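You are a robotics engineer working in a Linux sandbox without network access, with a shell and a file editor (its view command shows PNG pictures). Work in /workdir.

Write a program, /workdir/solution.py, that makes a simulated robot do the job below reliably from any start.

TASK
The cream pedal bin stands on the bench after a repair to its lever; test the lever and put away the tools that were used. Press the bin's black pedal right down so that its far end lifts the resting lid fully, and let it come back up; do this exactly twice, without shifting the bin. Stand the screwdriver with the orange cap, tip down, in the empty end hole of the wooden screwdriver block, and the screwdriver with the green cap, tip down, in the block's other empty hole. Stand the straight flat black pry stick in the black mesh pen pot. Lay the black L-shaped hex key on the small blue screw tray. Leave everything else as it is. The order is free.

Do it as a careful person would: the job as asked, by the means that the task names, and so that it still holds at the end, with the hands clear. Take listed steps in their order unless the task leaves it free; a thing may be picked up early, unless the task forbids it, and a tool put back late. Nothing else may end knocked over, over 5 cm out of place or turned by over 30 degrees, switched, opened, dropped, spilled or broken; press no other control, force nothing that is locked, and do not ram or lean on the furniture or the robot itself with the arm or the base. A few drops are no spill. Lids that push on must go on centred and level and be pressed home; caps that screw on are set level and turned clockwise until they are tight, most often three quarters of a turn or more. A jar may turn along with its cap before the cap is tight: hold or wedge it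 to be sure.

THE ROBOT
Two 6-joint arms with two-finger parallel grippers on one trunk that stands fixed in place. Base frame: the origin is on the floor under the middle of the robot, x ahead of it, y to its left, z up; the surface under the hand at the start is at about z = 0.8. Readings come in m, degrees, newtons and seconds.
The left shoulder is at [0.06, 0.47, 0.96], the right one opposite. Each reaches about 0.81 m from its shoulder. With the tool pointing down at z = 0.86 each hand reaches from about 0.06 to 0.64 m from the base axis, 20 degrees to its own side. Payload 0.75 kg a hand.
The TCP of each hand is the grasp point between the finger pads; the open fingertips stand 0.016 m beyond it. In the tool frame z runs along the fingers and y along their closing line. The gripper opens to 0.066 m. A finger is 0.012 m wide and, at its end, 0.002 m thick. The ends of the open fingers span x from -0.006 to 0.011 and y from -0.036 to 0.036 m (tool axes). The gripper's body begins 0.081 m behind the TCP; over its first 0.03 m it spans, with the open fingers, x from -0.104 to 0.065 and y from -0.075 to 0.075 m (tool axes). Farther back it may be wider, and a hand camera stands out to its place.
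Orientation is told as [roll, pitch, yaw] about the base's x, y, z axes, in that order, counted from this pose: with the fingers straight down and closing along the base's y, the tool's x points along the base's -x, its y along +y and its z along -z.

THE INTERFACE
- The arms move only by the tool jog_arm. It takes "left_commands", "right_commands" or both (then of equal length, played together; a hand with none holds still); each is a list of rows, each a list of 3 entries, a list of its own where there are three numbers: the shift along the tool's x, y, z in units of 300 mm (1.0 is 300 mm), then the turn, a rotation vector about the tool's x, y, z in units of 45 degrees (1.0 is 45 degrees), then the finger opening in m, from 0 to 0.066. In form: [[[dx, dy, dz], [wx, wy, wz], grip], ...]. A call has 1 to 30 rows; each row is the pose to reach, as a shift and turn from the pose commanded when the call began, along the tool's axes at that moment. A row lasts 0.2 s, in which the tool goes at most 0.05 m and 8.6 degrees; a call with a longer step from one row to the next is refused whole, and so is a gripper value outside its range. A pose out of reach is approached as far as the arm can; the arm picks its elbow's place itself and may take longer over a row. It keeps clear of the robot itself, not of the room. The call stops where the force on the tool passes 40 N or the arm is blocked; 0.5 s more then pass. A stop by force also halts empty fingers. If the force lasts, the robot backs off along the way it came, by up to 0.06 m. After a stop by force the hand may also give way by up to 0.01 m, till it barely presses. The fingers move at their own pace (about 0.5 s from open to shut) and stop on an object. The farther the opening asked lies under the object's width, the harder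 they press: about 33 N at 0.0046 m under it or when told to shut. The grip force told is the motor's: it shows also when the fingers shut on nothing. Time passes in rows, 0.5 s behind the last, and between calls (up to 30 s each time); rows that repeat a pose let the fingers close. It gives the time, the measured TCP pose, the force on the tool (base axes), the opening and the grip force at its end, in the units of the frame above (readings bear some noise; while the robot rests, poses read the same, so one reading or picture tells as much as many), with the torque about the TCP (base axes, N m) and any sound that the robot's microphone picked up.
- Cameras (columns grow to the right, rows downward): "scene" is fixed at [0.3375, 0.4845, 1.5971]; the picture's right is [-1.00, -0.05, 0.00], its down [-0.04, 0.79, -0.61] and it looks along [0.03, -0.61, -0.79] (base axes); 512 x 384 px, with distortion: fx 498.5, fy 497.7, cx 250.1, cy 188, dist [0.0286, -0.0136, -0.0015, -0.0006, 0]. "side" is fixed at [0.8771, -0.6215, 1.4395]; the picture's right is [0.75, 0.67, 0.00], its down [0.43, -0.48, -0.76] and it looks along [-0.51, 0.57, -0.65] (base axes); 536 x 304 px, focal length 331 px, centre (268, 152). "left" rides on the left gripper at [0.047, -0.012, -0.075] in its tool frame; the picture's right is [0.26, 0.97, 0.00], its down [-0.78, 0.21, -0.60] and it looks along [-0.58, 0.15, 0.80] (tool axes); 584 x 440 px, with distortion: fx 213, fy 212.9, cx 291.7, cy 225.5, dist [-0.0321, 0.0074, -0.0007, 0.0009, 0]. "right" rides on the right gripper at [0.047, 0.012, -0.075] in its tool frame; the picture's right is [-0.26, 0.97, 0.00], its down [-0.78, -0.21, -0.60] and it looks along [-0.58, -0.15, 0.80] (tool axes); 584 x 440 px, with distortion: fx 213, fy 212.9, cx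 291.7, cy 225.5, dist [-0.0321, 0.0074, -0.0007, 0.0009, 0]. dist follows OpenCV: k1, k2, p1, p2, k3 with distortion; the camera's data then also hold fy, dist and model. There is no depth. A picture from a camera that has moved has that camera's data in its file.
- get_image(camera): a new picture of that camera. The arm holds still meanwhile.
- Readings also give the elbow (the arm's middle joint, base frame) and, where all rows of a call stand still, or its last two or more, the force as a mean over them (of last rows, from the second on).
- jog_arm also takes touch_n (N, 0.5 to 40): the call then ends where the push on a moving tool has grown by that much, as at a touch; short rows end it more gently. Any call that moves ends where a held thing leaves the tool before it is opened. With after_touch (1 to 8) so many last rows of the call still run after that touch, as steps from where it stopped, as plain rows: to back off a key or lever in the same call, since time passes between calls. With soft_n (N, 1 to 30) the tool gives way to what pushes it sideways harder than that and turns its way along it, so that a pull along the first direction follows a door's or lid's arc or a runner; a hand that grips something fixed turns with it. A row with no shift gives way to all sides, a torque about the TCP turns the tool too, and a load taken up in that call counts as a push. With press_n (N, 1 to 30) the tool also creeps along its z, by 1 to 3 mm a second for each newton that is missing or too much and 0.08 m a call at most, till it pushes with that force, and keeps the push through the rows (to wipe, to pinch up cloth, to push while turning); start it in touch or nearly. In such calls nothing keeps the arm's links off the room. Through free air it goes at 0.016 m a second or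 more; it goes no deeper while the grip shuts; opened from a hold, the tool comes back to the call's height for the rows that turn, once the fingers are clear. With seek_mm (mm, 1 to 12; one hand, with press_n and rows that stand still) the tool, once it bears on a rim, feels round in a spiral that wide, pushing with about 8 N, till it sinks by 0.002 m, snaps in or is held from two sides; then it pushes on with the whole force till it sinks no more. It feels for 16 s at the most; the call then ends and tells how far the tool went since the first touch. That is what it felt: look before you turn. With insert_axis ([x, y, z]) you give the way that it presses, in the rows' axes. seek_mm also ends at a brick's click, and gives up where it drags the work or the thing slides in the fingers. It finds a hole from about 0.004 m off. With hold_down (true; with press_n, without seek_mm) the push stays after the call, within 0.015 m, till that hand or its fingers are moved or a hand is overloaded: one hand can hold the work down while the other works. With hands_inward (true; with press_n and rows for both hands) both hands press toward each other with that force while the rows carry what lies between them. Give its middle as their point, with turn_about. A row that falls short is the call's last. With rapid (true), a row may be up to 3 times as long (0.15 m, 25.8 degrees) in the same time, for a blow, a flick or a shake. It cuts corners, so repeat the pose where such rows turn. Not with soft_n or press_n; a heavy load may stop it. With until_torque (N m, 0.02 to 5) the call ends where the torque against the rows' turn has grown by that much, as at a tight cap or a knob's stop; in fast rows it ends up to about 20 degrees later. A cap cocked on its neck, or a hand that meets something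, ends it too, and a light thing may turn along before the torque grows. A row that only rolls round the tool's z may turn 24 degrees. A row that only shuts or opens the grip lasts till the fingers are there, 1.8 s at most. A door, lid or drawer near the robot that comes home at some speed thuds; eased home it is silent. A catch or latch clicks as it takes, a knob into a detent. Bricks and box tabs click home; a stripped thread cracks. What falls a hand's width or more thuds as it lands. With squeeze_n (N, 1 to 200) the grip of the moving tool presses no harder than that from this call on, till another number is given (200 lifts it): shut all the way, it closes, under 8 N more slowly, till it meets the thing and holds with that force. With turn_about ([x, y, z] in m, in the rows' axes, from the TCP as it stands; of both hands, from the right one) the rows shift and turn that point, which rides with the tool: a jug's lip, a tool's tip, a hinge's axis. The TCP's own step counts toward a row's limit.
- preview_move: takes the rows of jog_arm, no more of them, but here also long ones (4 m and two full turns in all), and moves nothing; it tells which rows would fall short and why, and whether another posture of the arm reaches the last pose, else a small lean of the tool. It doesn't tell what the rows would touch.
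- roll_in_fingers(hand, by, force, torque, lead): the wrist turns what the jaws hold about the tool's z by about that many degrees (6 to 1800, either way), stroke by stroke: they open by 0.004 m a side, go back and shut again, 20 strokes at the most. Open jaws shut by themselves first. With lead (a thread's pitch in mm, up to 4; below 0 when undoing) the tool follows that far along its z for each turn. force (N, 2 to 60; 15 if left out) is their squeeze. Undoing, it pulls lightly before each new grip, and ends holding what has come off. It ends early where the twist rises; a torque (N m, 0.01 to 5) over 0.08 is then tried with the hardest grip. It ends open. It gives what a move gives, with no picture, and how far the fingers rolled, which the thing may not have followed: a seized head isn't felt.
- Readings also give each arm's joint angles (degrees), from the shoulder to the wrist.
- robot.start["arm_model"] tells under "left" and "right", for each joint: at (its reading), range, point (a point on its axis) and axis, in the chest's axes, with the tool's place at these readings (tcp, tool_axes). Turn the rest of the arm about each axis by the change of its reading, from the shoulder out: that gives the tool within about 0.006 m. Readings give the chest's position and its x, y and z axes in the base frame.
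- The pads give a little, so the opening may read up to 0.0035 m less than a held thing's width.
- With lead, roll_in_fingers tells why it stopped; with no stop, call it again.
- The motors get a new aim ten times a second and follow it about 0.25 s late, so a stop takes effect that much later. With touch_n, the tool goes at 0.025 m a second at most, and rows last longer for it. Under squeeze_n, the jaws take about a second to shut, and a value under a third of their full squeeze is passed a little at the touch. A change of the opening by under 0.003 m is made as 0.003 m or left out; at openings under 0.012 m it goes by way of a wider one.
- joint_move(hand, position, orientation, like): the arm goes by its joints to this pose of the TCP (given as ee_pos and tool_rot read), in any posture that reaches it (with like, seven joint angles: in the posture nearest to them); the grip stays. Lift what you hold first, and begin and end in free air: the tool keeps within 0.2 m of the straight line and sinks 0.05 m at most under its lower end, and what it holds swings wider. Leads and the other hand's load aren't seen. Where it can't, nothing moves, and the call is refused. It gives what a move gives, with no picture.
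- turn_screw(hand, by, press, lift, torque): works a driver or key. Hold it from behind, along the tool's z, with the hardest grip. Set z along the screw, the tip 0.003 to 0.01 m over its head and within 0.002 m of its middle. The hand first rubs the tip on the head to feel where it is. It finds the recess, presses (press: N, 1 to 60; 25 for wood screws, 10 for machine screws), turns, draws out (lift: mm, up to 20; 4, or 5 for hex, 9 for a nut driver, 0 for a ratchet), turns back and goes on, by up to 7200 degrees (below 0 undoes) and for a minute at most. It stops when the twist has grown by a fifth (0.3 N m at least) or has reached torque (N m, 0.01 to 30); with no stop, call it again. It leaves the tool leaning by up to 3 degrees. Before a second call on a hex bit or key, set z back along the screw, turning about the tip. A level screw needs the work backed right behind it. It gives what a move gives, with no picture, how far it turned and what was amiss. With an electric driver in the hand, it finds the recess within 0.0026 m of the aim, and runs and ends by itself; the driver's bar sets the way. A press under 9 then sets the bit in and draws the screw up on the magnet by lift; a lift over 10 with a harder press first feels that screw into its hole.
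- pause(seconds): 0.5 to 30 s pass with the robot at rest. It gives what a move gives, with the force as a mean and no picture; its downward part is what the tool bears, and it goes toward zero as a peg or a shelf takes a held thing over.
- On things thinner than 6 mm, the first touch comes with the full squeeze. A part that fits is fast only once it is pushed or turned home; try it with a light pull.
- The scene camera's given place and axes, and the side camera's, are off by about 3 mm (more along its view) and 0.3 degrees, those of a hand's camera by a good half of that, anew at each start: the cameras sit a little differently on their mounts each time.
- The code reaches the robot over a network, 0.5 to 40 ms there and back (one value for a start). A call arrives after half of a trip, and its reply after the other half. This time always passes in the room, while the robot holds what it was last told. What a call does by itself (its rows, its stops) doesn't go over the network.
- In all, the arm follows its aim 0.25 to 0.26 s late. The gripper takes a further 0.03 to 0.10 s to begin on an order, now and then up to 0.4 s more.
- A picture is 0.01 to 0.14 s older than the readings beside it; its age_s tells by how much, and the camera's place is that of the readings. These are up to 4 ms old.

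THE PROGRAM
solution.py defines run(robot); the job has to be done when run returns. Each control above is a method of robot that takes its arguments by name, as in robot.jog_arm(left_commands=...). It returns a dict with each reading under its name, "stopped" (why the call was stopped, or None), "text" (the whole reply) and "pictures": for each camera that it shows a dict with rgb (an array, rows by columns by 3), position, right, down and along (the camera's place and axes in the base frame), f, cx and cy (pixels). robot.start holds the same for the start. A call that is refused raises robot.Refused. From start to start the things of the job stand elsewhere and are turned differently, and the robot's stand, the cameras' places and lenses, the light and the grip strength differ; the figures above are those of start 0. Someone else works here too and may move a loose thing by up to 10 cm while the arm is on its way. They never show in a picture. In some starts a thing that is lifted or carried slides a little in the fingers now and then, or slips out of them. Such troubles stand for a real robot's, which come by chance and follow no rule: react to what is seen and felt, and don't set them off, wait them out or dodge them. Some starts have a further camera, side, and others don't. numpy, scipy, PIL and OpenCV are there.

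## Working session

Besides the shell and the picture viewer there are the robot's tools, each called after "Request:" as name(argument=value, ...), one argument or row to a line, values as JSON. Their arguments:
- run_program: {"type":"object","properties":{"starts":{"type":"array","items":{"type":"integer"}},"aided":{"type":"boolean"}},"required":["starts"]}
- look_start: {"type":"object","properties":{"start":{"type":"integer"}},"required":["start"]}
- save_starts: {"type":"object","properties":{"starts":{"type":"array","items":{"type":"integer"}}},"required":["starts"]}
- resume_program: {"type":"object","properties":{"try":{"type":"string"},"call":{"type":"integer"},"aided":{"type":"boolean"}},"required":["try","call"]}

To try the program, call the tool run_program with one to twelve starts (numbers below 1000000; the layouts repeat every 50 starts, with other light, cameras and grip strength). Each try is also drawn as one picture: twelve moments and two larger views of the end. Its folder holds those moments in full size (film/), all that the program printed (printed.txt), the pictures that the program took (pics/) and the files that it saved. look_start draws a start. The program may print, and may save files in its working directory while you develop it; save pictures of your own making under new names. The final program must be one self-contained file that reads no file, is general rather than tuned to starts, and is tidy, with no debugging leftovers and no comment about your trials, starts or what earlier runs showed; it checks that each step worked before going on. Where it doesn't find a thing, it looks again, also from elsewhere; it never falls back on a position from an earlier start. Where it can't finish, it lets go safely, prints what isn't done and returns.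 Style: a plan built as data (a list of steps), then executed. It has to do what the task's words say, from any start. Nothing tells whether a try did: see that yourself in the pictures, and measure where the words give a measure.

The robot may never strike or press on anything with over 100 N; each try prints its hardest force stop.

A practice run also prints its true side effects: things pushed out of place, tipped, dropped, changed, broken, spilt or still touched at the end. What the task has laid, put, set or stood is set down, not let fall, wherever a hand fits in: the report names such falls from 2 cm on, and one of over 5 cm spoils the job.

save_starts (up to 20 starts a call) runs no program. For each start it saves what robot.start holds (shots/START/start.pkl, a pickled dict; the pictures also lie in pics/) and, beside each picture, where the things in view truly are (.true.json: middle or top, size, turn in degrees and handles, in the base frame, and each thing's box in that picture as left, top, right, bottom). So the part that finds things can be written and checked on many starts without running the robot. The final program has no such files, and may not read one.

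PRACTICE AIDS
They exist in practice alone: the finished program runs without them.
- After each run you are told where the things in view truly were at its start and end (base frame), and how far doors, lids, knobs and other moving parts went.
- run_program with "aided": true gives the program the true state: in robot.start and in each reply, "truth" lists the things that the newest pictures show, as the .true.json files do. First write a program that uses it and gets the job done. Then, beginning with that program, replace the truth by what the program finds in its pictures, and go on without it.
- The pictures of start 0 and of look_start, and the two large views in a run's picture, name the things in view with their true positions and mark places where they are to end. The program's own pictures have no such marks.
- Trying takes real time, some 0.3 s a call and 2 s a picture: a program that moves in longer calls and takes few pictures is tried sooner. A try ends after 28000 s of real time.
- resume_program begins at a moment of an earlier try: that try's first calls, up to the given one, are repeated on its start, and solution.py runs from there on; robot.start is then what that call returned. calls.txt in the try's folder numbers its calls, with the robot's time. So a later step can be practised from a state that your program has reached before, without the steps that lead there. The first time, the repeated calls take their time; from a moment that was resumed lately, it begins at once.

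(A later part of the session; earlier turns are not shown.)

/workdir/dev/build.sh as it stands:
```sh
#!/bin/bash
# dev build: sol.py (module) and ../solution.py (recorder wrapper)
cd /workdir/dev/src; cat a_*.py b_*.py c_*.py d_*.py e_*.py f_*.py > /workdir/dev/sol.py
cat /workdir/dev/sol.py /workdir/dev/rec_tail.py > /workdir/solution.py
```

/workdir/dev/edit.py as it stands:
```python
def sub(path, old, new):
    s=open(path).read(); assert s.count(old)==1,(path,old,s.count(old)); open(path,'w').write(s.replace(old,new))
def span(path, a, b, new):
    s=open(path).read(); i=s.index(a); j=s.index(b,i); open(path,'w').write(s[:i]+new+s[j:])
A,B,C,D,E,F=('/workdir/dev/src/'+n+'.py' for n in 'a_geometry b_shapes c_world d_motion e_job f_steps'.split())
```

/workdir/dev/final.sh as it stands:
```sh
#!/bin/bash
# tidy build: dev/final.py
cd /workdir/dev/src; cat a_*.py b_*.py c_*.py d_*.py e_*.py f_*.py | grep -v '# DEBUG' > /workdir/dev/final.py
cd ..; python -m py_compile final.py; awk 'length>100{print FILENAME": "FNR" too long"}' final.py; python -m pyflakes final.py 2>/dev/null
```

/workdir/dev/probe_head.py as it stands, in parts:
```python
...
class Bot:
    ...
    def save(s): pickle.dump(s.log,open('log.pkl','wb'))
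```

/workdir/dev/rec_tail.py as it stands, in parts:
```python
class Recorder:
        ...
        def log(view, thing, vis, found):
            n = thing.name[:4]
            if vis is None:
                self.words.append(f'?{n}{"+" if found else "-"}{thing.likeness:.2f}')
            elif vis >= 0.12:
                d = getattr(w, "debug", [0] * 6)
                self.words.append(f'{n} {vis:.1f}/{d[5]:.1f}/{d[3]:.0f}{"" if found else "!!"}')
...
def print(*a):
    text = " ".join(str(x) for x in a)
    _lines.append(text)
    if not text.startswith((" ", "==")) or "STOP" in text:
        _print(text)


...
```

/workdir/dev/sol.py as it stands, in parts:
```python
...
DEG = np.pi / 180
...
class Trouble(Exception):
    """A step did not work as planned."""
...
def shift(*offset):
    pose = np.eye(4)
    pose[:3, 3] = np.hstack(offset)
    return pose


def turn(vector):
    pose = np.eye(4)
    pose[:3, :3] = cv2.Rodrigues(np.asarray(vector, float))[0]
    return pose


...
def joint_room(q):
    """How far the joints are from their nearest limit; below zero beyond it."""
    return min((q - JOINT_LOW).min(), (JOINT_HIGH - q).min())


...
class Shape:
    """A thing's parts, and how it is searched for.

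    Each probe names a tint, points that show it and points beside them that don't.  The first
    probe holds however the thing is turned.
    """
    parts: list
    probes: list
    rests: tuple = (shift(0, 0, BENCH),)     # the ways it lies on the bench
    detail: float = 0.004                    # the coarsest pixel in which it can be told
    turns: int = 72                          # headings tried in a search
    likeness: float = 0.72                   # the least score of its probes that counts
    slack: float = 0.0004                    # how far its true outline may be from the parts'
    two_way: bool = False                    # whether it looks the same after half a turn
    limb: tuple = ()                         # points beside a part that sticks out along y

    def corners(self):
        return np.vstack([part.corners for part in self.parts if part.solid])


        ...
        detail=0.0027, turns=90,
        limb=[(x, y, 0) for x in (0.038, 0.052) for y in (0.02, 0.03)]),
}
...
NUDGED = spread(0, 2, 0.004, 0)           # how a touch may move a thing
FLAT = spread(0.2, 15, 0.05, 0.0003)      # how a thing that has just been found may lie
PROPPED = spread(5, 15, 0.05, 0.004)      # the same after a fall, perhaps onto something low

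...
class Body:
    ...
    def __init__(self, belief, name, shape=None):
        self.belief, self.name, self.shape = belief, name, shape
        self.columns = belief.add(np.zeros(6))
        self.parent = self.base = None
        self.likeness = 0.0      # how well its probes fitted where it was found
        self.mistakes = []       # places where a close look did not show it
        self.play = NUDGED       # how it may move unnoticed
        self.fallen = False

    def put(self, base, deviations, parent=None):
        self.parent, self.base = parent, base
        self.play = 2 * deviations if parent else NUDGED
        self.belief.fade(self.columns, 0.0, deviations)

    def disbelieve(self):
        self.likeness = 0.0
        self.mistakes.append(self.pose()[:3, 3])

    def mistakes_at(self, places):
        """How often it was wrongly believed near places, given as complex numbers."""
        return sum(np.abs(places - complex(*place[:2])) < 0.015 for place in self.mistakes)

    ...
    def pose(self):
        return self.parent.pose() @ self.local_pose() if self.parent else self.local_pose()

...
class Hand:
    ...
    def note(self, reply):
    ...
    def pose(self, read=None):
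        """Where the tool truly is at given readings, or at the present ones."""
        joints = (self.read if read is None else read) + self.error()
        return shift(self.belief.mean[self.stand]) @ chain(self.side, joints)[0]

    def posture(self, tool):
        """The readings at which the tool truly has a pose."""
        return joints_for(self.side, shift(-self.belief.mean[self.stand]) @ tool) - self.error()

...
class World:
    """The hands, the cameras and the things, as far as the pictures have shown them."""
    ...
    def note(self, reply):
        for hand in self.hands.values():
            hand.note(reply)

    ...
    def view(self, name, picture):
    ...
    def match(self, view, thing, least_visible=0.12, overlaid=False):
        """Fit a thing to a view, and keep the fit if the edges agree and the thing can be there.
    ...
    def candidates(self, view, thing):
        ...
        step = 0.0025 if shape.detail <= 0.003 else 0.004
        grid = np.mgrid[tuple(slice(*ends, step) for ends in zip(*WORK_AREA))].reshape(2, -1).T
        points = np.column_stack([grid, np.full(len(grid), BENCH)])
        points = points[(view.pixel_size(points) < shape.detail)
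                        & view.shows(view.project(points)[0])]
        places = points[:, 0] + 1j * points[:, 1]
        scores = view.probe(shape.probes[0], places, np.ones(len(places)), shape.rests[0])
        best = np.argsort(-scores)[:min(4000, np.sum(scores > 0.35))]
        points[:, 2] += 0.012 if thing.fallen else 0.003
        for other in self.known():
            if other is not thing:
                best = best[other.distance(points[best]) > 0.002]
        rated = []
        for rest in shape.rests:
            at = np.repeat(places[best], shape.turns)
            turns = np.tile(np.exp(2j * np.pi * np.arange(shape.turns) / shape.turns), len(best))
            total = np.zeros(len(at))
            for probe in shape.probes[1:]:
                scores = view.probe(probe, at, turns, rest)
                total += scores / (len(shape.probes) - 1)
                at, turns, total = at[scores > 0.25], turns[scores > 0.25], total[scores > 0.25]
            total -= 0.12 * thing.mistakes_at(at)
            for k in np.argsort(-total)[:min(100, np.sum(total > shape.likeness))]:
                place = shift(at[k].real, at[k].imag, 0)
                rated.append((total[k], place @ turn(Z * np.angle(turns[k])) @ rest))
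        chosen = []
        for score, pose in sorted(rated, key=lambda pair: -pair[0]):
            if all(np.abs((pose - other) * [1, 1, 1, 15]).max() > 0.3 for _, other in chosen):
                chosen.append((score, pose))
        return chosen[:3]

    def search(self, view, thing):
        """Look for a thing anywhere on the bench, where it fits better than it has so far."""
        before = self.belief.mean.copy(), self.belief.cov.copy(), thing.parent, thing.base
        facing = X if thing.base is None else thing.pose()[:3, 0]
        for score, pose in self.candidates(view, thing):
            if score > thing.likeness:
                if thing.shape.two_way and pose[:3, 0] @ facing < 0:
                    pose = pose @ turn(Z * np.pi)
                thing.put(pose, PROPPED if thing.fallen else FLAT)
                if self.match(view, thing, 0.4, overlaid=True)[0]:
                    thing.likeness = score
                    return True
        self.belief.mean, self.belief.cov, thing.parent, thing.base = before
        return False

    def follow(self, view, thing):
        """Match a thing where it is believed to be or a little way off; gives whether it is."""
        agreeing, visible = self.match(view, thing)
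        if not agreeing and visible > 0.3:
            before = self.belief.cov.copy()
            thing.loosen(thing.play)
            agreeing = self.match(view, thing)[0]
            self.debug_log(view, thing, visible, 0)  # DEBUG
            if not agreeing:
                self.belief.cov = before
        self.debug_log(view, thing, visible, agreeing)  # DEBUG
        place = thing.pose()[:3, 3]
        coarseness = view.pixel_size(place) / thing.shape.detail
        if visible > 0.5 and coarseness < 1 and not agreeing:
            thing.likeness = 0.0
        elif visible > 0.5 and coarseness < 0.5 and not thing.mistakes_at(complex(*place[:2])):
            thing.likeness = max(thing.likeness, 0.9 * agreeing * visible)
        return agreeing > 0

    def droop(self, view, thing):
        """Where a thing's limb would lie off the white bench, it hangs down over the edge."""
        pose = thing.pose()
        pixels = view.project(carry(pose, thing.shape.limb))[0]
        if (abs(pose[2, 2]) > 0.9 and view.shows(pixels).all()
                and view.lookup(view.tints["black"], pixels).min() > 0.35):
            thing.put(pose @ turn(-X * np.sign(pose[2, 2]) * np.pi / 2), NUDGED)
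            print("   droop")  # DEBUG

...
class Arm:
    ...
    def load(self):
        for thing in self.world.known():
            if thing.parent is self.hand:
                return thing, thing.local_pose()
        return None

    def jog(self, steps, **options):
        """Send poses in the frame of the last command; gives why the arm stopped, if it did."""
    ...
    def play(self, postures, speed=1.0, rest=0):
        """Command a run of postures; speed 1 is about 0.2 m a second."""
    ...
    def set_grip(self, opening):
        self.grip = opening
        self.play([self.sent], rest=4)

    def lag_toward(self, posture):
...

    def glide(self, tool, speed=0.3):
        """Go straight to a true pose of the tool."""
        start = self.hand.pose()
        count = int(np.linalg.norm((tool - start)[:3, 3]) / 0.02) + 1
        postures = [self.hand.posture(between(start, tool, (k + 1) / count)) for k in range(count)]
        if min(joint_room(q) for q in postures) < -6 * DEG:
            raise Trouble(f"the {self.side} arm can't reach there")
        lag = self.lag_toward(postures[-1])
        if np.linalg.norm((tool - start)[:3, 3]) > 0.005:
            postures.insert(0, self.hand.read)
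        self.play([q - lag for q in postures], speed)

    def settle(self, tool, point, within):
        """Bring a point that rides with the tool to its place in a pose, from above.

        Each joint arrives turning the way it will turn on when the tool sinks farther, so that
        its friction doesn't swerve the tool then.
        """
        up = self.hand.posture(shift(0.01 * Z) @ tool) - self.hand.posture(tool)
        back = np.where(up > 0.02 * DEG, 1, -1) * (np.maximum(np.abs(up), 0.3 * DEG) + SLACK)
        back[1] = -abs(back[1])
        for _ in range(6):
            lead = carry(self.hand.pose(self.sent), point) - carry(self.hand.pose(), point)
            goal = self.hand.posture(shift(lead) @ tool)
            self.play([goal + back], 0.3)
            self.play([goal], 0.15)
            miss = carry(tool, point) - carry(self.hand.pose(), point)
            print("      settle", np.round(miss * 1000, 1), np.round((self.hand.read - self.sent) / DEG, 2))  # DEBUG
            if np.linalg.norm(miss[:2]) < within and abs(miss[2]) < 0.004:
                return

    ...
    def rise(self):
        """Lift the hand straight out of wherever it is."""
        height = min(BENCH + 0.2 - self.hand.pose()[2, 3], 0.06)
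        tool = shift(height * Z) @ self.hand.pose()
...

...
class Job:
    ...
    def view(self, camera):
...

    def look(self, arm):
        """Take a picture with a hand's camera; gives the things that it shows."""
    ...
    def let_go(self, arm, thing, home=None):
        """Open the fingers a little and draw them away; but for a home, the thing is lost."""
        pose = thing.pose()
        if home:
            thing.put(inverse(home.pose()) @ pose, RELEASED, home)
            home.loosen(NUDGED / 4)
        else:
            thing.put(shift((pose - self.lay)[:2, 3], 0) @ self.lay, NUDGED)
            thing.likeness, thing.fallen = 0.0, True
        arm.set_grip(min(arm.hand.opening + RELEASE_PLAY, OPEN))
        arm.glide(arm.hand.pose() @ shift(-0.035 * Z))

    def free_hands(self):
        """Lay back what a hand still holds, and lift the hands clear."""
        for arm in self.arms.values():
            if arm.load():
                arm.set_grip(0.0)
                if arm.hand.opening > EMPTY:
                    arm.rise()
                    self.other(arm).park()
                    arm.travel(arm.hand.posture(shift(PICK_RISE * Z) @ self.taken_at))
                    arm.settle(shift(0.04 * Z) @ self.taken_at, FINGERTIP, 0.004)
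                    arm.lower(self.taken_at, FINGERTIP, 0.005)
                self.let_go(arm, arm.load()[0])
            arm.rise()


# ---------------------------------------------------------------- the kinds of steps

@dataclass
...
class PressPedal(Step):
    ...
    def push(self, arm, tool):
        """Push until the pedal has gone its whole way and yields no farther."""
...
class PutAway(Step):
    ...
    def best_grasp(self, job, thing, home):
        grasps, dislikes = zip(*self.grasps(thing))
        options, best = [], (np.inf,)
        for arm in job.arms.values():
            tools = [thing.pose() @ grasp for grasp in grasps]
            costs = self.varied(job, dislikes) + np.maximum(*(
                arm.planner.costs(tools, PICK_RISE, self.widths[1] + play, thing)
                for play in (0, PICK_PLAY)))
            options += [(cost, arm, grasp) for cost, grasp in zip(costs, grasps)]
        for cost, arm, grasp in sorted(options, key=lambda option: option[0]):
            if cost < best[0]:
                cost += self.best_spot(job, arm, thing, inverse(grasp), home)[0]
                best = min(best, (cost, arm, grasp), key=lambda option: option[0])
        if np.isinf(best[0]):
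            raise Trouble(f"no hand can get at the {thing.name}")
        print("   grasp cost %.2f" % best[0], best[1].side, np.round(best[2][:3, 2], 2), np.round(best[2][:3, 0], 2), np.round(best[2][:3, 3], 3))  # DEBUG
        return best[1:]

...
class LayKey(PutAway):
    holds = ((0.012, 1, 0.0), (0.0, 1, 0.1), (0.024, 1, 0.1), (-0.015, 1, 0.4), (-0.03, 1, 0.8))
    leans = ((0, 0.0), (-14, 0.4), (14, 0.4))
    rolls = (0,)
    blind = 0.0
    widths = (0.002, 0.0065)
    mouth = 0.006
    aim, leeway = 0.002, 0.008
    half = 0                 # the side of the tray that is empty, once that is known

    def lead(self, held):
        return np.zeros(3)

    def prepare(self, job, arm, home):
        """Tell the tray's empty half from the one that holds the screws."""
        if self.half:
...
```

```bash
cd /workdir/dev; python - <<'E'
from edit import *
sub(B,'''limb=[(x, y, 0) for x in (0.038, 0.052) for y in (0.02, 0.03)]),''','''limb=[(x, y, 0) for x in (0.053, 0.061) for y in (0.015, 0.03)]),''')
sub(B,'''# points beside a part that sticks out along y''','''# points just beyond a part that sticks out along y''')
sub(C,'''        """Where a thing's limb would lie off the white bench, it hangs down over the edge."""''','''        """A limb that doesn't show, where the white bench ends, hangs down over its edge."""''')
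sub(C,'''.min() > 0.35):
            thing.put(pose @ turn(-X * np.sign(pose[2, 2]) * np.pi / 2), NUDGED)
''','''.min() > 0.3):
            thing.put(pose @ turn(-X * np.sign(pose[2, 2]) * np.pi / 2), 2 * NUDGED)
            self.match(view, thing)
''')
sub(C,'''        self.fallen = False
''','''        self.left_at = None      # where it last left the fingers, as a complex number
''')
sub(C,'''0.012 if thing.fallen else 0.003''','''0.012 if thing.left_at else 0.003''')
sub(C,'''            total -= 0.12 * thing.mistakes_at(at)
''','''            total -= 0.12 * thing.mistakes_at(at)
            if thing.left_at:
                total -= np.clip(np.abs(at - thing.left_at) - 0.12, 0, 0.15)
''')
sub(C,'PROPPED if thing.fallen else FLAT','PROPPED if thing.left_at else FLAT')
sub(C,'# the same after a fall, perhaps onto something low','# the same once let go, perhaps on something low')
sub(E,'''        pose = thing.pose()
        if home:''','''        pose = thing.pose()
        thing.left_at = complex(*pose[:2, 3])
        if home:''')
sub(E,'''            thing.likeness, thing.fallen = 0.0, True
''','''            thing.likeness = 0.0
''')
sub(E,'''                self.let_go(arm, arm.load()[0])
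            arm.rise()
''','''                self.let_go(arm, arm.load()[0])
                arm.rise()
                self.look(arm)
            else:
                arm.rise()
''')
sub(D,'''        self.grip = opening
        self.play([self.sent], rest=4)
''','''        """A finger that rubs on the bench may stop the first call, which also eases the push."""
        self.grip = opening
        if self.jog([np.eye(4)] * 5):
            self.play([self.sent], rest=4)
''')
sub(D,'''            goal = self.hand.posture(shift(lead) @ tool)
''','''            goal = self.hand.posture(shift(lead) @ tool)
            self.require_reach([goal])
''')
sub(D,'''        if min(joint_room(q) for q in postures) < -6 * DEG:
            raise Trouble(f"the {self.side} arm can't reach there")
''','''        self.require_reach(postures)
''')
sub(D,'''    def glide(self''','''    def require_reach(self, postures):
        if min(map(joint_room, postures)) < -6 * DEG:
            raise Trouble(f"the {self.side} arm can't reach there")

    def glide(self''')
sub(F,'''        if np.isinf(best[0]):
            raise''','''        if np.isinf(best[0]):
            thing.disbelieve()
            raise''')
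sub(F,'aim, leeway = 0.002, 0.008','aim, leeway = 0.002, 0.018')
E
grep -n "fallen" src/*.py *.py | grep -v "^sol.py\|^final.py"; bash final.sh; bash build.sh
export OMP_NUM_THREADS=1 OPENBLAS_NUM_THREADS=1; cat track.py | head -40
```

```text
t1.py:3:for t in rec.job.world.known(): print(t.name,np.round(t.pose()[:3,3],3),np.round(t.pose()[:3,0],2),np.round(t.pose()[:3,2],2),round(t.likeness,2),t.fallen)
t1.py:6:for t in rec.job.world.known(): print(t.name,np.round(t.pose()[:3,3],3),np.round(t.pose()[:3,0],2),np.round(t.pose()[:3,2],2),round(t.likeness,2),t.fallen)
from dbg import *; import io,contextlib,replay
run=sys.argv[1]; names=sys.argv[2:]
ns={}; exec(open(f'/workdir/runs/{run}/solution.py').read(),ns)
L=pickle.load(open(f'/workdir/runs/{run}/log.pkl','rb')); r=replay.Replay(L); r.last=10**9; rec=ns['Recorder'](r); out=[]; last={}
def on(w,v,k):
    for n in names:
        t=w.things[n]
        if t.base is not None:
            p=t.pose()[:3,3]*1000
            if n not in last or np.abs(p-last[n]).max()>1.5: out.append(f'{k} {v.camera.name} {n} {np.round(p,1)}'); last[n]=p
rec.on_view=on
try:
    with contextlib.redirect_stdout(io.StringIO()): ns['real_run'](rec)
except KeyboardInterrupt: pass
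print('\n'.join(out))
```

```bash
cd /workdir/dev; export OMP_NUM_THREADS=1 OPENBLAS_NUM_THREADS=1; cat > droop.py <<'E'
import sys,pickle,io,contextlib,numpy as np,sol
np.set_printoptions(suppress=True,precision=3,linewidth=200)
for run in sys.argv[1:]:
    L=pickle.load(open(f'/workdir/runs/{run}/log.pkl','rb'))
    w=sol.World(); w.debug_log=lambda *a:None; w.note(L[0][2]); out=[]
    key=w.things['hex key']; n=0
    def see(k,side,pic):
        b=io.StringIO()
        with contextlib.redirect_stdout(b): s=w.see(w.view(side,pic))
        if key in s: out.append(f"{k}{'D' if 'droop' in b.getvalue() else ''}:{'hang' if abs(key.pose()[2,2])<0.5 else 'flat'}{key.likeness:.2f}")
    for side in sol.SIDES: see(0,side,L[0][2]['pictures'][side])
    grips=0
    for k,(name,kw,o) in enumerate(L[1:],1):
        if name=='jog_arm':
            w.note(o)
            rows=kw.get('left_commands') or kw.get('right_commands')
            if 0.015<rows[-1][2]<0.03: break
        elif kw['camera'] in sol.SIDES: see(k,kw['camera'],o['pictures'][kw['camera']])
    print(run,' '.join(out),key.pose()[:3,3],key.pose()[:3,0],flush=True)
E
(python droop.py 024_start29 024_start79 024_start129 022_start179 018_start154 018_start157 > d1.txt &  python droop.py 018_start152 018_start155 022_start182 021_start177 019_start166 019_start161 > d2.txt; wait); cat d1.txt d2.txt
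```

```text
024_start29 0:flat0.73 0D:hang0.83 3:hang0.83 10:hang0.83 98:hang0.83 100:hang0.83 [ 0.276 -0.067  0.803] [-0.986  0.166 -0.   ]
024_start79 0D:hang0.83 3:hang0.83 10:hang0.83 100:hang0.83 102:hang0.83 [ 0.277 -0.065  0.803] [-0.986  0.165 -0.   ]
024_start129 0D:hang0.83 3:hang0.83 11:hang0.83 102:hang0.83 104:hang0.83 [ 0.276 -0.066  0.803] [-0.986  0.169 -0.   ]
022_start179 0D:hang0.83 3:hang0.83 10:hang0.83 99:hang0.83 101:hang0.83 [ 0.277 -0.065  0.803] [-0.986  0.168  0.   ]
018_start154 3:flat1.00 97:flat1.00 99:flat1.00 [ 0.232 -0.212  0.802] [-0.116 -0.993 -0.001]
018_start157 0:flat1.00 3:flat1.00 98:flat1.00 100:flat1.00 [ 0.258 -0.234  0.802] [ 0.249  0.968 -0.001]
018_start152 0:flat0.74 0:flat1.00 3:flat1.00 5:flat1.00 7:flat1.00 96:flat1.00 98:flat1.00 [ 0.279 -0.288  0.802] [ 0.996 -0.084 -0.   ]
018_start155 0:flat1.00 3:flat1.00 96:flat1.00 98:flat1.00 [ 0.252 -0.197  0.802] [-0.038 -0.999 -0.001]
022_start182 0:flat0.91 3:flat0.91 5:flat0.91 7:flat0.91 103:flat0.91 106:flat0.91 108:flat0.91 [ 0.289 -0.281  0.802] [ 1.     0.029 -0.001]
021_start177 0:flat0.91 0:flat0.91 3:flat0.91 10:flat0.91 96:flat0.91 98:flat0.91 [ 0.288 -0.228  0.802] [-0.897 -0.443 -0.   ]
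019_start166 0:flat0.74 0:flat1.00 3:flat1.00 5:flat1.00 7:flat1.00 95:flat1.00 97:flat1.00 [ 0.293 -0.329  0.802] [-0.998 -0.066  0.   ]
019_start161 0:flat0.97 3:flat0.97 5:flat0.97 7:flat0.97 10:flat0.97 101:flat0.97 103:flat0.97 [ 0.285 -0.255  0.802] [-0.941 -0.339  0.   ]
```

Request:
run_program(
  starts=[229,279,329,187,188,189,190,192],
)

```text
start 229: the program ran to its end; ended at 532 s after 394 calls; force stops 0; side effects: none; picture: runs/025_start229/film.png
truly, at the start (base frame, m): star driver middle [0.353, 0.12, 0.807], turned -90.0 degrees; orange driver's hole top [0.56, 0.054, 0.805], turned -90.0 degrees; five point driver middle [0.373, 0.0, 0.807], turned -90.0 degrees; green driver's hole top [0.56, 0.018, 0.805], turned -90.0 degrees; nylon pry stick middle [0.375, 0.195, 0.802], turned -174.0 degrees; pen pot middle [0.419, 0.364, 0.849], turned -86.0 degrees; hex key middle [0.277, -0.069, 0.789], turned 170.0 degrees; screw tray middle [0.409, -0.258, 0.804], turned 60.0 degrees; pedal middle [0.519, 0.229, 0.839], turned to -0.0 degrees (shut 0.0, open 6.0); battery link middle [0.405, -0.217, 0.804], turned 68.0 degrees; flat driver middle [0.561, -0.054, 0.872], turned -90.0 degrees; cross driver middle [0.561, -0.018, 0.872], turned -90.0 degrees; pedal bin lid middle [0.659, 0.28, 1.163], turned to -0.0 degrees (shut 0.0, open 94.0); driver block middle [0.56, 0.0, 0.821], turned -90.0 degrees
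truly, at the end (base frame, m): star driver middle [0.562, 0.054, 0.872], turned 75.0 degrees; orange driver's hole top [0.564, 0.052, 0.805], turned -90.0 degrees; five point driver middle [0.568, 0.017, 0.872], turned -17.0 degrees; green driver's hole top [0.564, 0.016, 0.805], turned -90.0 degrees; nylon pry stick middle [0.419, 0.356, 0.863], turned -90.0 degrees; pen pot middle [0.419, 0.364, 0.849], turned -85.0 degrees; hex key middle [0.415, -0.257, 0.805], turned 41.0 degrees; screw tray middle [0.409, -0.258, 0.804], turned 60.0 degrees; pedal middle [0.519, 0.228, 0.839], turned to -0.0 degrees (shut 0.0, open 6.0); battery link middle [0.405, -0.216, 0.804], turned 68.0 degrees; pedal bin lid middle [0.659, 0.28, 1.163], turned to -0.0 degrees (shut 0.0, open 94.0)
truly, parts that move: pedal turns from 0 (shut) to 6 (open) degrees: -0 at the start, -0 to 6.5 on the way, -0 at the end; pedal bin lid turns from 0 (shut) to 94 (open) degrees: -0 at the start, -0 to 21.8 on the way, -0 at the end; laptop lid turns from 0 (shut) to 125 (open) degrees: -0 at the start, -0 to -0 on the way, -0 at the end
   STOP stopped in row 3 (left hand): it sank and bears again, or is held from two sides; the commanded pose is now the measured one
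   STOP stopped in row 3 (left hand): it sank and bears again, or is held from two sides; the commanded pose is now the measured one

start 279: the program ran to its end; ended at 479 s after 363 calls; force stops 0; side effects: none; picture: runs/025_start279/film.png
truly, at the start (base frame, m): star driver middle [0.353, 0.12, 0.807], turned -90.0 degrees; orange driver's hole top [0.56, 0.054, 0.805], turned -90.0 degrees; five point driver middle [0.373, 0.0, 0.807], turned -90.0 degrees; green driver's hole top [0.56, 0.018, 0.805], turned -90.0 degrees; nylon pry stick middle [0.375, 0.195, 0.802], turned -175.0 degrees; pen pot middle [0.419, 0.364, 0.849], turned -86.0 degrees; hex key middle [0.278, -0.067, 0.789], turned 170.0 degrees; screw tray middle [0.409, -0.258, 0.804], turned 60.0 degrees; pedal middle [0.519, 0.229, 0.839], turned to -0.0 degrees (shut 0.0, open 6.0); pedal bin lid middle [0.659, 0.28, 1.163], turned to -0.0 degrees (shut 0.0, open 94.0); battery link middle [0.405, -0.217, 0.804], turned 68.0 degrees; flat driver middle [0.561, -0.054, 0.872], turned -90.0 degrees; cross driver middle [0.561, -0.018, 0.872], turned -90.0 degrees; pedal bin middle [0.66, 0.28, 0.972], turned -70.0 degrees; driver block middle [0.56, 0.0, 0.821], turned -90.0 degrees; fault note middle [0.45, 0.55, 0.8], turned -90.0 degrees
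truly, at the end (base frame, m): star driver middle [0.551, 0.055, 0.872], turned 75.0 degrees; orange driver's hole top [0.553, 0.053, 0.805], turned -87.0 degrees; five point driver middle [0.559, 0.016, 0.872], turned 86.0 degrees; green driver's hole top [0.555, 0.017, 0.805], turned -87.0 degrees; nylon pry stick middle [0.437, 0.381, 0.872], turned 43.0 degrees; pen pot middle [0.419, 0.364, 0.849], turned -86.0 degrees; hex key middle [0.417, -0.255, 0.805], turned 41.0 degrees; screw tray middle [0.409, -0.258, 0.804], turned 60.0 degrees; pedal middle [0.519, 0.228, 0.839], turned to -0.0 degrees (shut 0.0, open 6.0); fault note middle [0.45, 0.55, 0.8], turned -90.0 degrees; battery link middle [0.405, -0.216, 0.804], turned 68.0 degrees; pedal bin lid middle [0.659, 0.279, 1.163], turned to -0.0 degrees (shut 0.0, open 94.0)
truly, parts that move: pedal turns from 0 (shut) to 6 (open) degrees: -0 at the start, -0 to 6.5 on the way, -0 at the end; pedal bin lid turns from 0 (shut) to 94 (open) degrees: -0 at the start, -0 to 26.9 on the way, -0 at the end; laptop lid turns from 0 (shut) to 125 (open) degrees: -0 at the start, -0 to -0 on the way, -0 at the end
   STOP stopped in row 3 (left hand): it sank and bears again, or is held from two sides; the commanded pose is now the measured one

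start 329: the program ran to its end; ended at 502 s after 368 calls; force stops 0; side effects: none; picture: runs/025_start329/film.png
truly, at the start (base frame, m): star driver middle [0.353, 0.12, 0.807], turned -90.0 degrees; orange driver's hole top [0.56, 0.054, 0.805], turned -90.0 degrees; five point driver middle [0.373, 0.0, 0.807], turned -90.0 degrees; green driver's hole top [0.56, 0.018, 0.805], turned -90.0 degrees; nylon pry stick middle [0.375, 0.195, 0.802], turned -175.0 degrees; pen pot middle [0.419, 0.364, 0.849], turned -86.0 degrees; hex key middle [0.277, -0.069, 0.789], turned 170.0 degrees; screw tray middle [0.409, -0.258, 0.804], turned 60.0 degrees; pedal middle [0.519, 0.229, 0.839], turned to -0.0 degrees (shut 0.0, open 6.0); battery link middle [0.405, -0.217, 0.804], turned 68.0 degrees; flat driver middle [0.561, -0.054, 0.872], turned -90.0 degrees; cross driver middle [0.561, -0.018, 0.872], turned -90.0 degrees; pedal bin lid middle [0.659, 0.28, 1.163], turned to -0.0 degrees (shut 0.0, open 94.0); driver block middle [0.56, 0.0, 0.821], turned -90.0 degrees
truly, at the end (base frame, m): star driver middle [0.554, 0.054, 0.872], turned 77.0 degrees; orange driver's hole top [0.555, 0.052, 0.805], turned -87.0 degrees; five point driver middle [0.561, 0.014, 0.872], turned 90.0 degrees; green driver's hole top [0.557, 0.016, 0.805], turned -87.0 degrees; nylon pry stick middle [0.421, 0.34, 0.871], turned -93.0 degrees; pen pot middle [0.419, 0.364, 0.849], turned -85.0 degrees; hex key middle [0.415, -0.257, 0.805], turned 41.0 degrees; screw tray middle [0.409, -0.258, 0.804], turned 60.0 degrees; pedal middle [0.519, 0.228, 0.839], turned to -0.0 degrees (shut 0.0, open 6.0); fault note middle [0.45, 0.55, 0.8],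 turned -90.0 degrees; battery link middle [0.405, -0.216, 0.804], turned 68.0 degrees; pedal bin lid middle [0.659, 0.279, 1.163], turned to -0.0 degrees (shut 0.0, open 94.0)
truly, parts that move: pedal turns from 0 (shut) to 6 (open) degrees: -0 at the start, -0 to 6.5 on the way, -0 at the end; pedal bin lid turns from 0 (shut) to 94 (open) degrees: -0 at the start, -0 to 8.5 on the way, -0 at the end; laptop lid turns from 0 (shut) to 125 (open) degrees: -0 at the start, -0 to -0 on the way, -0 at the end
   STOP stopped in row 3 (left hand): it sank and bears again, or is held from two sides; the commanded pose is now the measured one
   STOP stopped in row 3 (left hand): it sank and bears again, or is held from two sides; the commanded pose is now the measured one

start 187: the program ran to its end; ended at 513 s after 397 calls; force stops 0; side effects: none; picture: runs/025_start187/film.png
truly, at the start (base frame, m): star driver middle [0.353, 0.02, 0.807], turned -90.0 degrees; orange driver's hole top [0.56, -0.046, 0.805], turned -90.0 degrees; five point driver middle [0.372, -0.1, 0.807], turned -90.0 degrees; green driver's hole top [0.56, -0.082, 0.805], turned -90.0 degrees; nylon pry stick middle [0.32, 0.101, 0.802], turned -18.0 degrees; pen pot middle [0.322, 0.2, 0.849], turned -11.0 degrees; hex key middle [0.273, -0.192, 0.802], turned 116.0 degrees; screw tray middle [0.36, -0.374, 0.804], turned 33.0 degrees; pedal middle [0.519, 0.129, 0.839], turned to -0.0 degrees (shut 0.0, open 6.0); cross driver middle [0.561, -0.118, 0.872], turned -90.0 degrees; flat driver middle [0.561, -0.154, 0.872], turned -90.0 degrees; battery link middle [0.375, -0.335, 0.804], turned 41.0 degrees; driver block middle [0.56, -0.1, 0.821],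 turned -90.0 degrees; pedal bin lid middle [0.659, 0.18, 1.163], turned to -0.0 degrees (shut 0.0, open 94.0); pedal bin middle [0.66, 0.18, 0.972], turned -70.0 degrees
truly, at the end (base frame, m): star driver middle [0.564, -0.045, 0.872], turned 64.0 degrees; orange driver's hole top [0.566, -0.047, 0.805], turned -92.0 degrees; five point driver middle [0.563, -0.081, 0.872], turned 73.0 degrees; nylon pry stick middle [0.324, 0.206, 0.862], turned -123.0 degrees; pen pot middle [0.322, 0.2, 0.849], turned -11.0 degrees; hex key middle [0.375, -0.404, 0.805], turned -167.0 degrees; screw tray middle [0.359, -0.37, 0.804], turned 33.0 degrees; pedal middle [0.519, 0.128, 0.839], turned to -0.0 degrees (shut 0.0, open 6.0); battery link middle [0.374, -0.332, 0.804], turned 41.0 degrees; index card middle [0.59, 0.465, 0.801], turned 0.0 degrees
truly, parts that move: pedal turns from 0 (shut) to 6 (open) degrees: -0 at the start, -0 to 6.5 on the way, -0 at the end; pedal bin lid turns from 0 (shut) to 94 (open) degrees: -0 at the start, -0 to 18.7 on the way, -0 at the end; laptop lid turns from 0 (shut) to 125 (open) degrees: -0 at the start, -0 to -0 on the way, -0 at the end
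   STOP stopped in row 3 (left hand): it sank and bears again, or is held from two sides; the commanded pose is now the measured one
Trouble while trying to stand the pry stick in the pen pot: the fingers did not close on the pry stick.

start 188: the program ran to its end; ended at 450 s after 341 calls; force stops 0; side effects: none; picture: runs/025_start188/film.png
truly, at the start (base frame, m): star driver middle [0.353, 0.02, 0.807], turned -90.0 degrees; orange driver's hole top [0.56, -0.046, 0.805], turned -90.0 degrees; five point driver middle [0.373, -0.1, 0.807], turned -90.0 degrees; green driver's hole top [0.56, -0.082, 0.805], turned -90.0 degrees; nylon pry stick middle [0.341, 0.088, 0.802], turned 3.0 degrees; pen pot middle [0.373, 0.185, 0.849], turned -6.0 degrees; hex key middle [0.265, -0.259, 0.802], turned 105.0 degrees; screw tray middle [0.441, -0.197, 0.804], turned 93.0 degrees; pedal middle [0.519, 0.129, 0.839], turned to -0.0 degrees (shut 0.0, open 6.0); battery link middle [0.415, -0.164, 0.804], turned 101.0 degrees; cross driver middle [0.561, -0.118, 0.872], turned -90.0 degrees; flat driver middle [0.561, -0.154, 0.872], turned -90.0 degrees; pedal bin lid middle [0.659, 0.18, 1.163], turned to -0.0 degrees (shut 0.0, open 94.0); driver block middle [0.56, -0.1, 0.821], turned -90.0 degrees; pedal bin middle [0.66, 0.18, 0.972], turned -70.0 degrees
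truly, at the end (base frame, m): star driver middle [0.559, -0.041, 0.872], turned 64.0 degrees; orange driver's hole top [0.563, -0.043, 0.805], turned -89.0 degrees; five point driver middle [0.561, -0.079, 0.872], turned 92.0 degrees; green driver's hole top [0.563, -0.079, 0.805], turned -89.0 degrees; nylon pry stick middle [0.37, 0.179, 0.862], turned 48.0 degrees; pen pot middle [0.373, 0.185, 0.849], turned -6.0 degrees; hex key middle [0.478, -0.196, 0.805], turned -107.0 degrees; screw tray middle [0.438, -0.196, 0.804], turned 93.0 degrees; pedal middle [0.519, 0.128, 0.839], turned to -0.0 degrees (shut 0.0, open 6.0); battery link middle [0.412, -0.163, 0.804], turned 102.0 degrees
truly, parts that move: pedal turns from 0 (shut) to 6 (open) degrees: -0 at the start, -0 to 6.5 on the way, -0 at the end; pedal bin lid turns from 0 (shut) to 94 (open) degrees: -0 at the start, -0 to 18.9 on the way, 17.1 at the end; laptop lid turns from 0 (shut) to 125 (open) degrees: -0 at the start, -0 to -0 on the way, -0 at the end
   STOP stopped in row 3 (right hand): it sank and bears again, or is held from two sides; the commanded pose is now the measured one
   STOP stopped in row 3 (left hand): it sank and bears again, or is held from two sides; the commanded pose is now the measured one

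start 189: the program ran to its end; ended at 479 s after 378 calls; force stops 0; side effects: none; picture: runs/025_start189/film.png
truly, at the start (base frame, m): star driver middle [0.353, 0.07, 0.807], turned -90.0 degrees; orange driver's hole top [0.56, 0.004, 0.805], turned -90.0 degrees; five point driver middle [0.373, -0.05, 0.807], turned -90.0 degrees; green driver's hole top [0.56, -0.032, 0.805], turned -90.0 degrees; nylon pry stick middle [0.255, 0.096, 0.802], turned 86.0 degrees; pen pot middle [0.36, 0.184, 0.849], turned 69.0 degrees; hex key middle [0.288, -0.178, 0.802], turned 48.0 degrees; screw tray middle [0.344, -0.333, 0.804], turned 15.0 degrees; pedal middle [0.519, 0.179, 0.839], turned to -0.0 degrees (shut 0.0, open 6.0); flat driver middle [0.561, -0.104, 0.872], turned -90.0 degrees; battery link middle [0.37, -0.301, 0.804], turned 23.0 degrees; cross driver middle [0.561, -0.068, 0.872], turned -90.0 degrees; driver block middle [0.56, -0.05, 0.821], turned -90.0 degrees; pedal bin lid middle [0.659, 0.23, 1.163], turned to -0.0 degrees (shut 0.0, open 94.0)
truly, at the end (base frame, m): star driver middle [0.561, 0.002, 0.872], turned 63.0 degrees; orange driver's hole top [0.562, 0.0, 0.805], turned -90.0 degrees; five point driver middle [0.56, -0.034, 0.872], turned 92.0 degrees; green driver's hole top [0.562, -0.036, 0.805], turned -90.0 degrees; nylon pry stick middle [0.358, 0.178, 0.862], turned 72.0 degrees; pen pot middle [0.36, 0.184, 0.849], turned 69.0 degrees; hex key middle [0.349, -0.372, 0.805], turned 176.0 degrees; screw tray middle [0.344, -0.338, 0.804], turned 15.0 degrees; pedal middle [0.519, 0.179, 0.839], turned to -0.0 degrees (shut 0.0, open 6.0); battery link middle [0.37, -0.304, 0.804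], turned 23.0 degrees; fault note middle [0.45, 0.5, 0.8], turned -90.0 degrees
truly, parts that move: pedal turns from 0 (shut) to 6 (open) degrees: -0 at the start, -0 to 6.5 on the way, -0 at the end; pedal bin lid turns from 0 (shut) to 94 (open) degrees: -0 at the start, -0 to 3.3 on the way, -0 at the end; laptop lid turns from 0 (shut) to 125 (open) degrees: -0 at the start, -0 to -0 on the way, -0 at the end
Trouble while trying to lay the hex key on the screw tray: the fingers did not close on the hex key.
   STOP stopped in row 3 (left hand): it sank and bears again, or is held from two sides; the commanded pose is now the measured one

start 190: the program ran to its end; ended at 474 s after 378 calls; force stops 0; side effects: none; picture: runs/025_start190/film.png
truly, at the start (base frame, m): star driver middle [0.303, 0.07, 0.807], turned -90.0 degrees; orange driver's hole top [0.51, 0.004, 0.805], turned -90.0 degrees; five point driver middle [0.323, -0.05, 0.807], turned -90.0 degrees; green driver's hole top [0.51, -0.032, 0.805], turned -90.0 degrees; nylon pry stick middle [0.29, 0.188, 0.802], turned 83.0 degrees; pen pot middle [0.293, 0.395, 0.849], turned -110.0 degrees; hex key middle [0.264, -0.132, 0.802], turned 111.0 degrees; screw tray middle [0.328, -0.287, 0.804], turned 149.0 degrees; pedal middle [0.469, 0.179, 0.839], turned to -0.0 degrees (shut 0.0, open 6.0); cross driver middle [0.511, -0.068, 0.872], turned -90.0 degrees; flat driver middle [0.511, -0.104, 0.872], turned -90.0 degrees; driver block middle [0.51, -0.05, 0.821], turned -90.0 degrees; battery link middle [0.287, -0.29, 0.804], turned 157.0 degrees; pedal bin lid middle [0.609, 0.23, 1.163], turned to -0.0 degrees (shut 0.0, open 94.0); pedal bin middle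 [0.61, 0.23, 0.972], turned -70.0 degrees
truly, at the end (base frame, m): star driver middle [0.511, 0.002, 0.872], turned 80.0 degrees; orange driver's hole top [0.507, 0.004, 0.805], turned -89.0 degrees; five point driver middle [0.506, -0.035, 0.872], turned 99.0 degrees; green driver's hole top [0.508, -0.032, 0.805], turned -89.0 degrees; nylon pry stick middle [0.3, 0.399, 0.863], turned 55.0 degrees; pen pot middle [0.293, 0.395, 0.849], turned -110.0 degrees; hex key middle [0.35, -0.255, 0.805], turned -50.0 degrees; screw tray middle [0.326, -0.289, 0.804], turned 149.0 degrees; pedal middle [0.469, 0.179, 0.839], turned to -0.0 degrees (shut 0.0, open 6.0); fault note middle [0.4, 0.5, 0.8], turned -90.0 degrees; battery link middle [0.285, -0.292, 0.804], turned 157.0 degrees; index card middle [0.54, 0.515, 0.801], turned 0.0 degrees; pedal bin lid middle [0.609, 0.23, 1.163], turned to -0.0 degrees (shut 0.0, open 94.0); laptop middle [0.613, -0.35, 0.813], turned -90.0 degrees
truly, parts that move: pedal turns from 0 (shut) to 6 (open) degrees: -0 at the start, -0 to 6.5 on the way, -0 at the end; pedal bin lid turns from 0 (shut) to 94 (open) degrees: -0 at the start, -0 to 20 on the way, -0 at the end; laptop lid turns from 0 (shut) to 125 (open) degrees: -0 at the start, -0 to -0 on the way, -0 at the end; glue drying box lid turns from 0 (shut) to 100 (open) degrees: -0 at the start, -0 to -0 on the way, -0 at the end
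   STOP stopped in row 3 (left hand): it sank and bears again, or is held from two sides; the commanded pose is now the measured one

start 192: the program ran to its end; ended at 444 s after 348 calls; force stops 0; side effects: none; picture: runs/025_start192/film.png
truly, at the start (base frame, m): star driver middle [0.402, -0.03, 0.807], turned -90.0 degrees; orange driver's hole top [0.61, -0.096, 0.805], turned -90.0 degrees; five point driver middle [0.422, -0.15, 0.807], turned -90.0 degrees; green driver's hole top [0.61, -0.132, 0.805], turned -90.0 degrees; nylon pry stick middle [0.417, 0.026, 0.802], turned -152.0 degrees; pen pot middle [0.334, 0.154, 0.849], turned -93.0 degrees; hex key middle [0.331, -0.297, 0.802], turned -77.0 degrees; screw tray middle [0.455, -0.393, 0.804], turned -122.0 degrees; pedal middle [0.569, 0.079, 0.839], turned to -0.0 degrees (shut 0.0, open 6.0); cross driver middle [0.611, -0.168, 0.872], turned -90.0 degrees; flat driver middle [0.611, -0.204, 0.872], turned -90.0 degrees; driver block middle [0.61, -0.15, 0.821], turned -90.0 degrees; battery link middle [0.457, -0.435, 0.804], turned -114.0 degrees; pedal bin lid middle [0.709, 0.129, 1.163], turned to -0.0 degrees (shut 0.0, open 94.0)
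truly, at the end (base frame, m): star driver middle [0.61, -0.098, 0.872], turned 93.0 degrees; orange driver's hole top [0.609, -0.096, 0.805], turned -90.0 degrees; five point driver middle [0.608, -0.134, 0.872], turned 81.0 degrees; green driver's hole top [0.609, -0.132, 0.805], turned -90.0 degrees; nylon pry stick middle [0.335, 0.162, 0.863], turned 92.0 degrees; pen pot middle [0.334, 0.154, 0.849], turned -93.0 degrees; hex key middle [0.444, -0.389, 0.805], turned -142.0 degrees; screw tray middle [0.456, -0.395, 0.804], turned -122.0 degrees; pedal middle [0.57, 0.078, 0.839], turned to -0.0 degrees (shut 0.0, open 6.0); battery link middle [0.458, -0.435, 0.804], turned -114.0 degrees
truly, parts that move: pedal turns from 0 (shut) to 6 (open) degrees: -0 at the start, -0 to 6.5 on the way, -0 at the end; pedal bin lid turns from 0 (shut) to 94 (open) degrees: -0 at the start, -0 to 8.3 on the way, -0 at the end; laptop lid turns from 0 (shut) to 125 (open) degrees: -0 at the start, -0 to -0 on the way, -0 at the end
```

```bash
cd /workdir; ls runs/025_start188/film | tr '\n' ' '; python -c "
from PIL import Image
import numpy as np,glob
f=sorted(glob.glob('runs/025_start188/film/*.png'))
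a=Image.open(f[0]).convert('RGB'); b=Image.open(f[-1]).convert('RGB')
d=np.clip(np.abs(np.array(a).astype(int)-np.array(b))*4,0,255).astype('uint8')
o=Image.new('RGB',(1920,400));[o.paste(i,(640*k,0)) for k,i in enumerate((a,b,Image.fromarray(d)))];o.resize((1440,300)).save('dev/s0.png')
"; for s in 187 189; do grep -B22 -A3 "did not close" runs/025_start$s/debug.txt | cut -c1-150; echo; done
```

```text
00_0s.png 01_32s.png 02_48s.png 03_76s.png 04_92s.png 05_113s.png 06_144s.png 07_181s.png 08_228s.png 09_307s.png 10_380s.png 11_450s.png       low [  0.8   1.5 -41. ] trail 1.0 [-3.9  4.4  5.1]
      low [  1.9   0.9 -41. ] trail 4.0 [-4.1  3.3  6.8]
      low [  2.7   0.4 -41.1] trail 6.9 [ 4.6 -8.1  7. ]
   STOP stopped in row 3 (left hand): it sank and bears again, or is held from two sides; the commanded pose is now the measured one
   [275] left blue 0.5/0.8/4 yell 0.3/1.0/6!! yell 0.3/1.0/6 oran 0.6/1.0/0 gree 0.6/0.7/2 ?pen -0.83
   rest [-1.   0.1 -1.3] first 8.9
   [279] left bloc 0.5/0.8/3 blue 0.7/1.0/4 yell 0.6/1.0/1 oran 0.8/1.0/2 gree 0.9/0.8/4 ?pen -0.83
   after True [-0.0576 -0.0034  0.1332] [ 0.03  0.04 -1.  ]
== stand the pry stick in the pen pot
   grasp cost 0.66 left [-0.21 -0.   -0.98] [ 0.98 -0.   -0.21] [0.046 0.    0.016]
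   [282] left pen  0.1/1.0/0 pry  1.0/1.0/0 ?pen +0.83
   [284] left pry  1.0/0.9/1 ?pen -0.83
      settle [-0.1  0.7 -0.4] [-0.18 -1.09 -0.09  0.22 -0.01 -0.05]
      low [-0.2  0.3 -2.3] trail 0.7 [-0.6 -0.1  5.1]
      low [ 0.6  0.  -4.9] trail 1.1 [-0.1 -3.4  5.7]
      low [ 0.5  0.1 -7.5] trail 1.5 [ 2.1 -2.9  4.9]
      low [  0.5  -0.2 -10.8] trail 1.2 [ 1.6 -3.   5.5]
      low [  0.4  -0.2 -13.5] trail 1.5 [ 2.3 -2.4  4.5]
      low [  0.4   0.4 -17.3] trail 0.7 [ 1.1 -2.   5.6]
      low [  0.3   0.2 -17.7] trail 3.3 [-6.9  5.8  8.3]
      low [  0.5  -0.  -17.8] trail 6.2 [ 6.6 -8.3 16. ]
   grip 0.0 height 0.6
Trouble while trying to stand the pry stick in the pen pot: the fingers did not close on the pry stick.
== stand the pry stick in the pen pot
   [303] left pen  0.6/1.0/0 bin 0.5/0.9/0 pry  1.0/0.0/0!! pry  1.0/0.0/0!! ?pen +0.84 ?pry +1.00
   grasp cost 0.81 left [ 0.2   0.   -0.98] [-0.98  0.   -0.2 ] [-0.046 -0.     0.016]

      low [  1.3   1.1 -39.4] trail 14.6 [-1.5  2.6 12.2]
      low [  1.4   1.1 -39.6] trail 17.4 [-3.5  1.8 15.2]
      low [  1.5   1.1 -39.6] trail 20.4 [ 0.1 -3.4 18. ]
      low [  1.6   1.  -39.7] trail 23.3 [  5.9 -10.7  21.4]
   [93] left pen  0.2/1.0/0 bin 0.4/0.9/0 ?gree-0.83
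== lay the hex key on the screw tray
   grasp cost 0.00 right [ 0. -0. -1.] [-1. -0. -0.] [0.016 0.    0.014]
   [98] right scre 0.9/1.0/1 ?gree-0.83
   clutter {1: np.int64(75), -1: np.int64(0)}
   [100] right scre 0.3/1.0/0 bloc 1.0/0.9/0 blue 0.3/1.0/1 yell 0.3/1.0/0 gree 0.5/1.0/0 bin 0.4/0.9/0 hex  1.0/1.0/0 ?gree+0.83
   [102] right scre 0.2/0.9/0 bloc 0.6/0.9/1 gree 0.3/1.0/0 hex  0.9/1.0/0 ?gree+0.83
      settle [-1.4  0.8 -1. ] [-0.22 -0.42 -0.18  0.02  0.02 -0.43]
      settle [ 0.9 -0.5  1.3] [-0.06 -0.23 -0.15 -0.01 -0.09 -0.24]
      low [-0.5 -0.  -3.6] trail -0.6 [3.2 0.2 5.8]
      low [-0.7  0.3 -5.7] trail 0.3 [1.9 3.1 6. ]
      low [-0.2  0.4 -8.6] trail 0.4 [2.2 3.4 6.8]
      low [ -0.7   0.4 -11.5] trail 0.5 [3.3 2.6 6. ]
      low [ -0.8   0.2 -14.5] trail 0.5 [3.5 2.4 6.6]
      low [ -0.7   0.3 -17.1] trail 0.9 [2.6 3.2 5.5]
      low [ -0.6   0.2 -17.4] trail 3.6 [ 1.8  0.3 14.6]
      low [ -0.6   0.3 -17.4] trail 6.6 [ 2.5  4.1 21. ]
   grip 0.0 height -0.7
Trouble while trying to lay the hex key on the screw tray: the fingers did not close on the hex key.
== stand the green screwdriver in the inner hole
   grasp cost 0.43 right [ 0.5   0.   -0.87] [-0.87  0.   -0.5 ] [ 0.028 -0.     0.012]
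   [122] right scre 0.3/0.9/0 bloc 0.9/1.0/0 blue 1.0/1.0/3 yell 1.0/1.0/1 oran 0.1/1.0/0 gree 0.9/1.0/0 hex  0.6/0.0/0!! hex  0.6/0.0/0!! ?gree+1.00 
```

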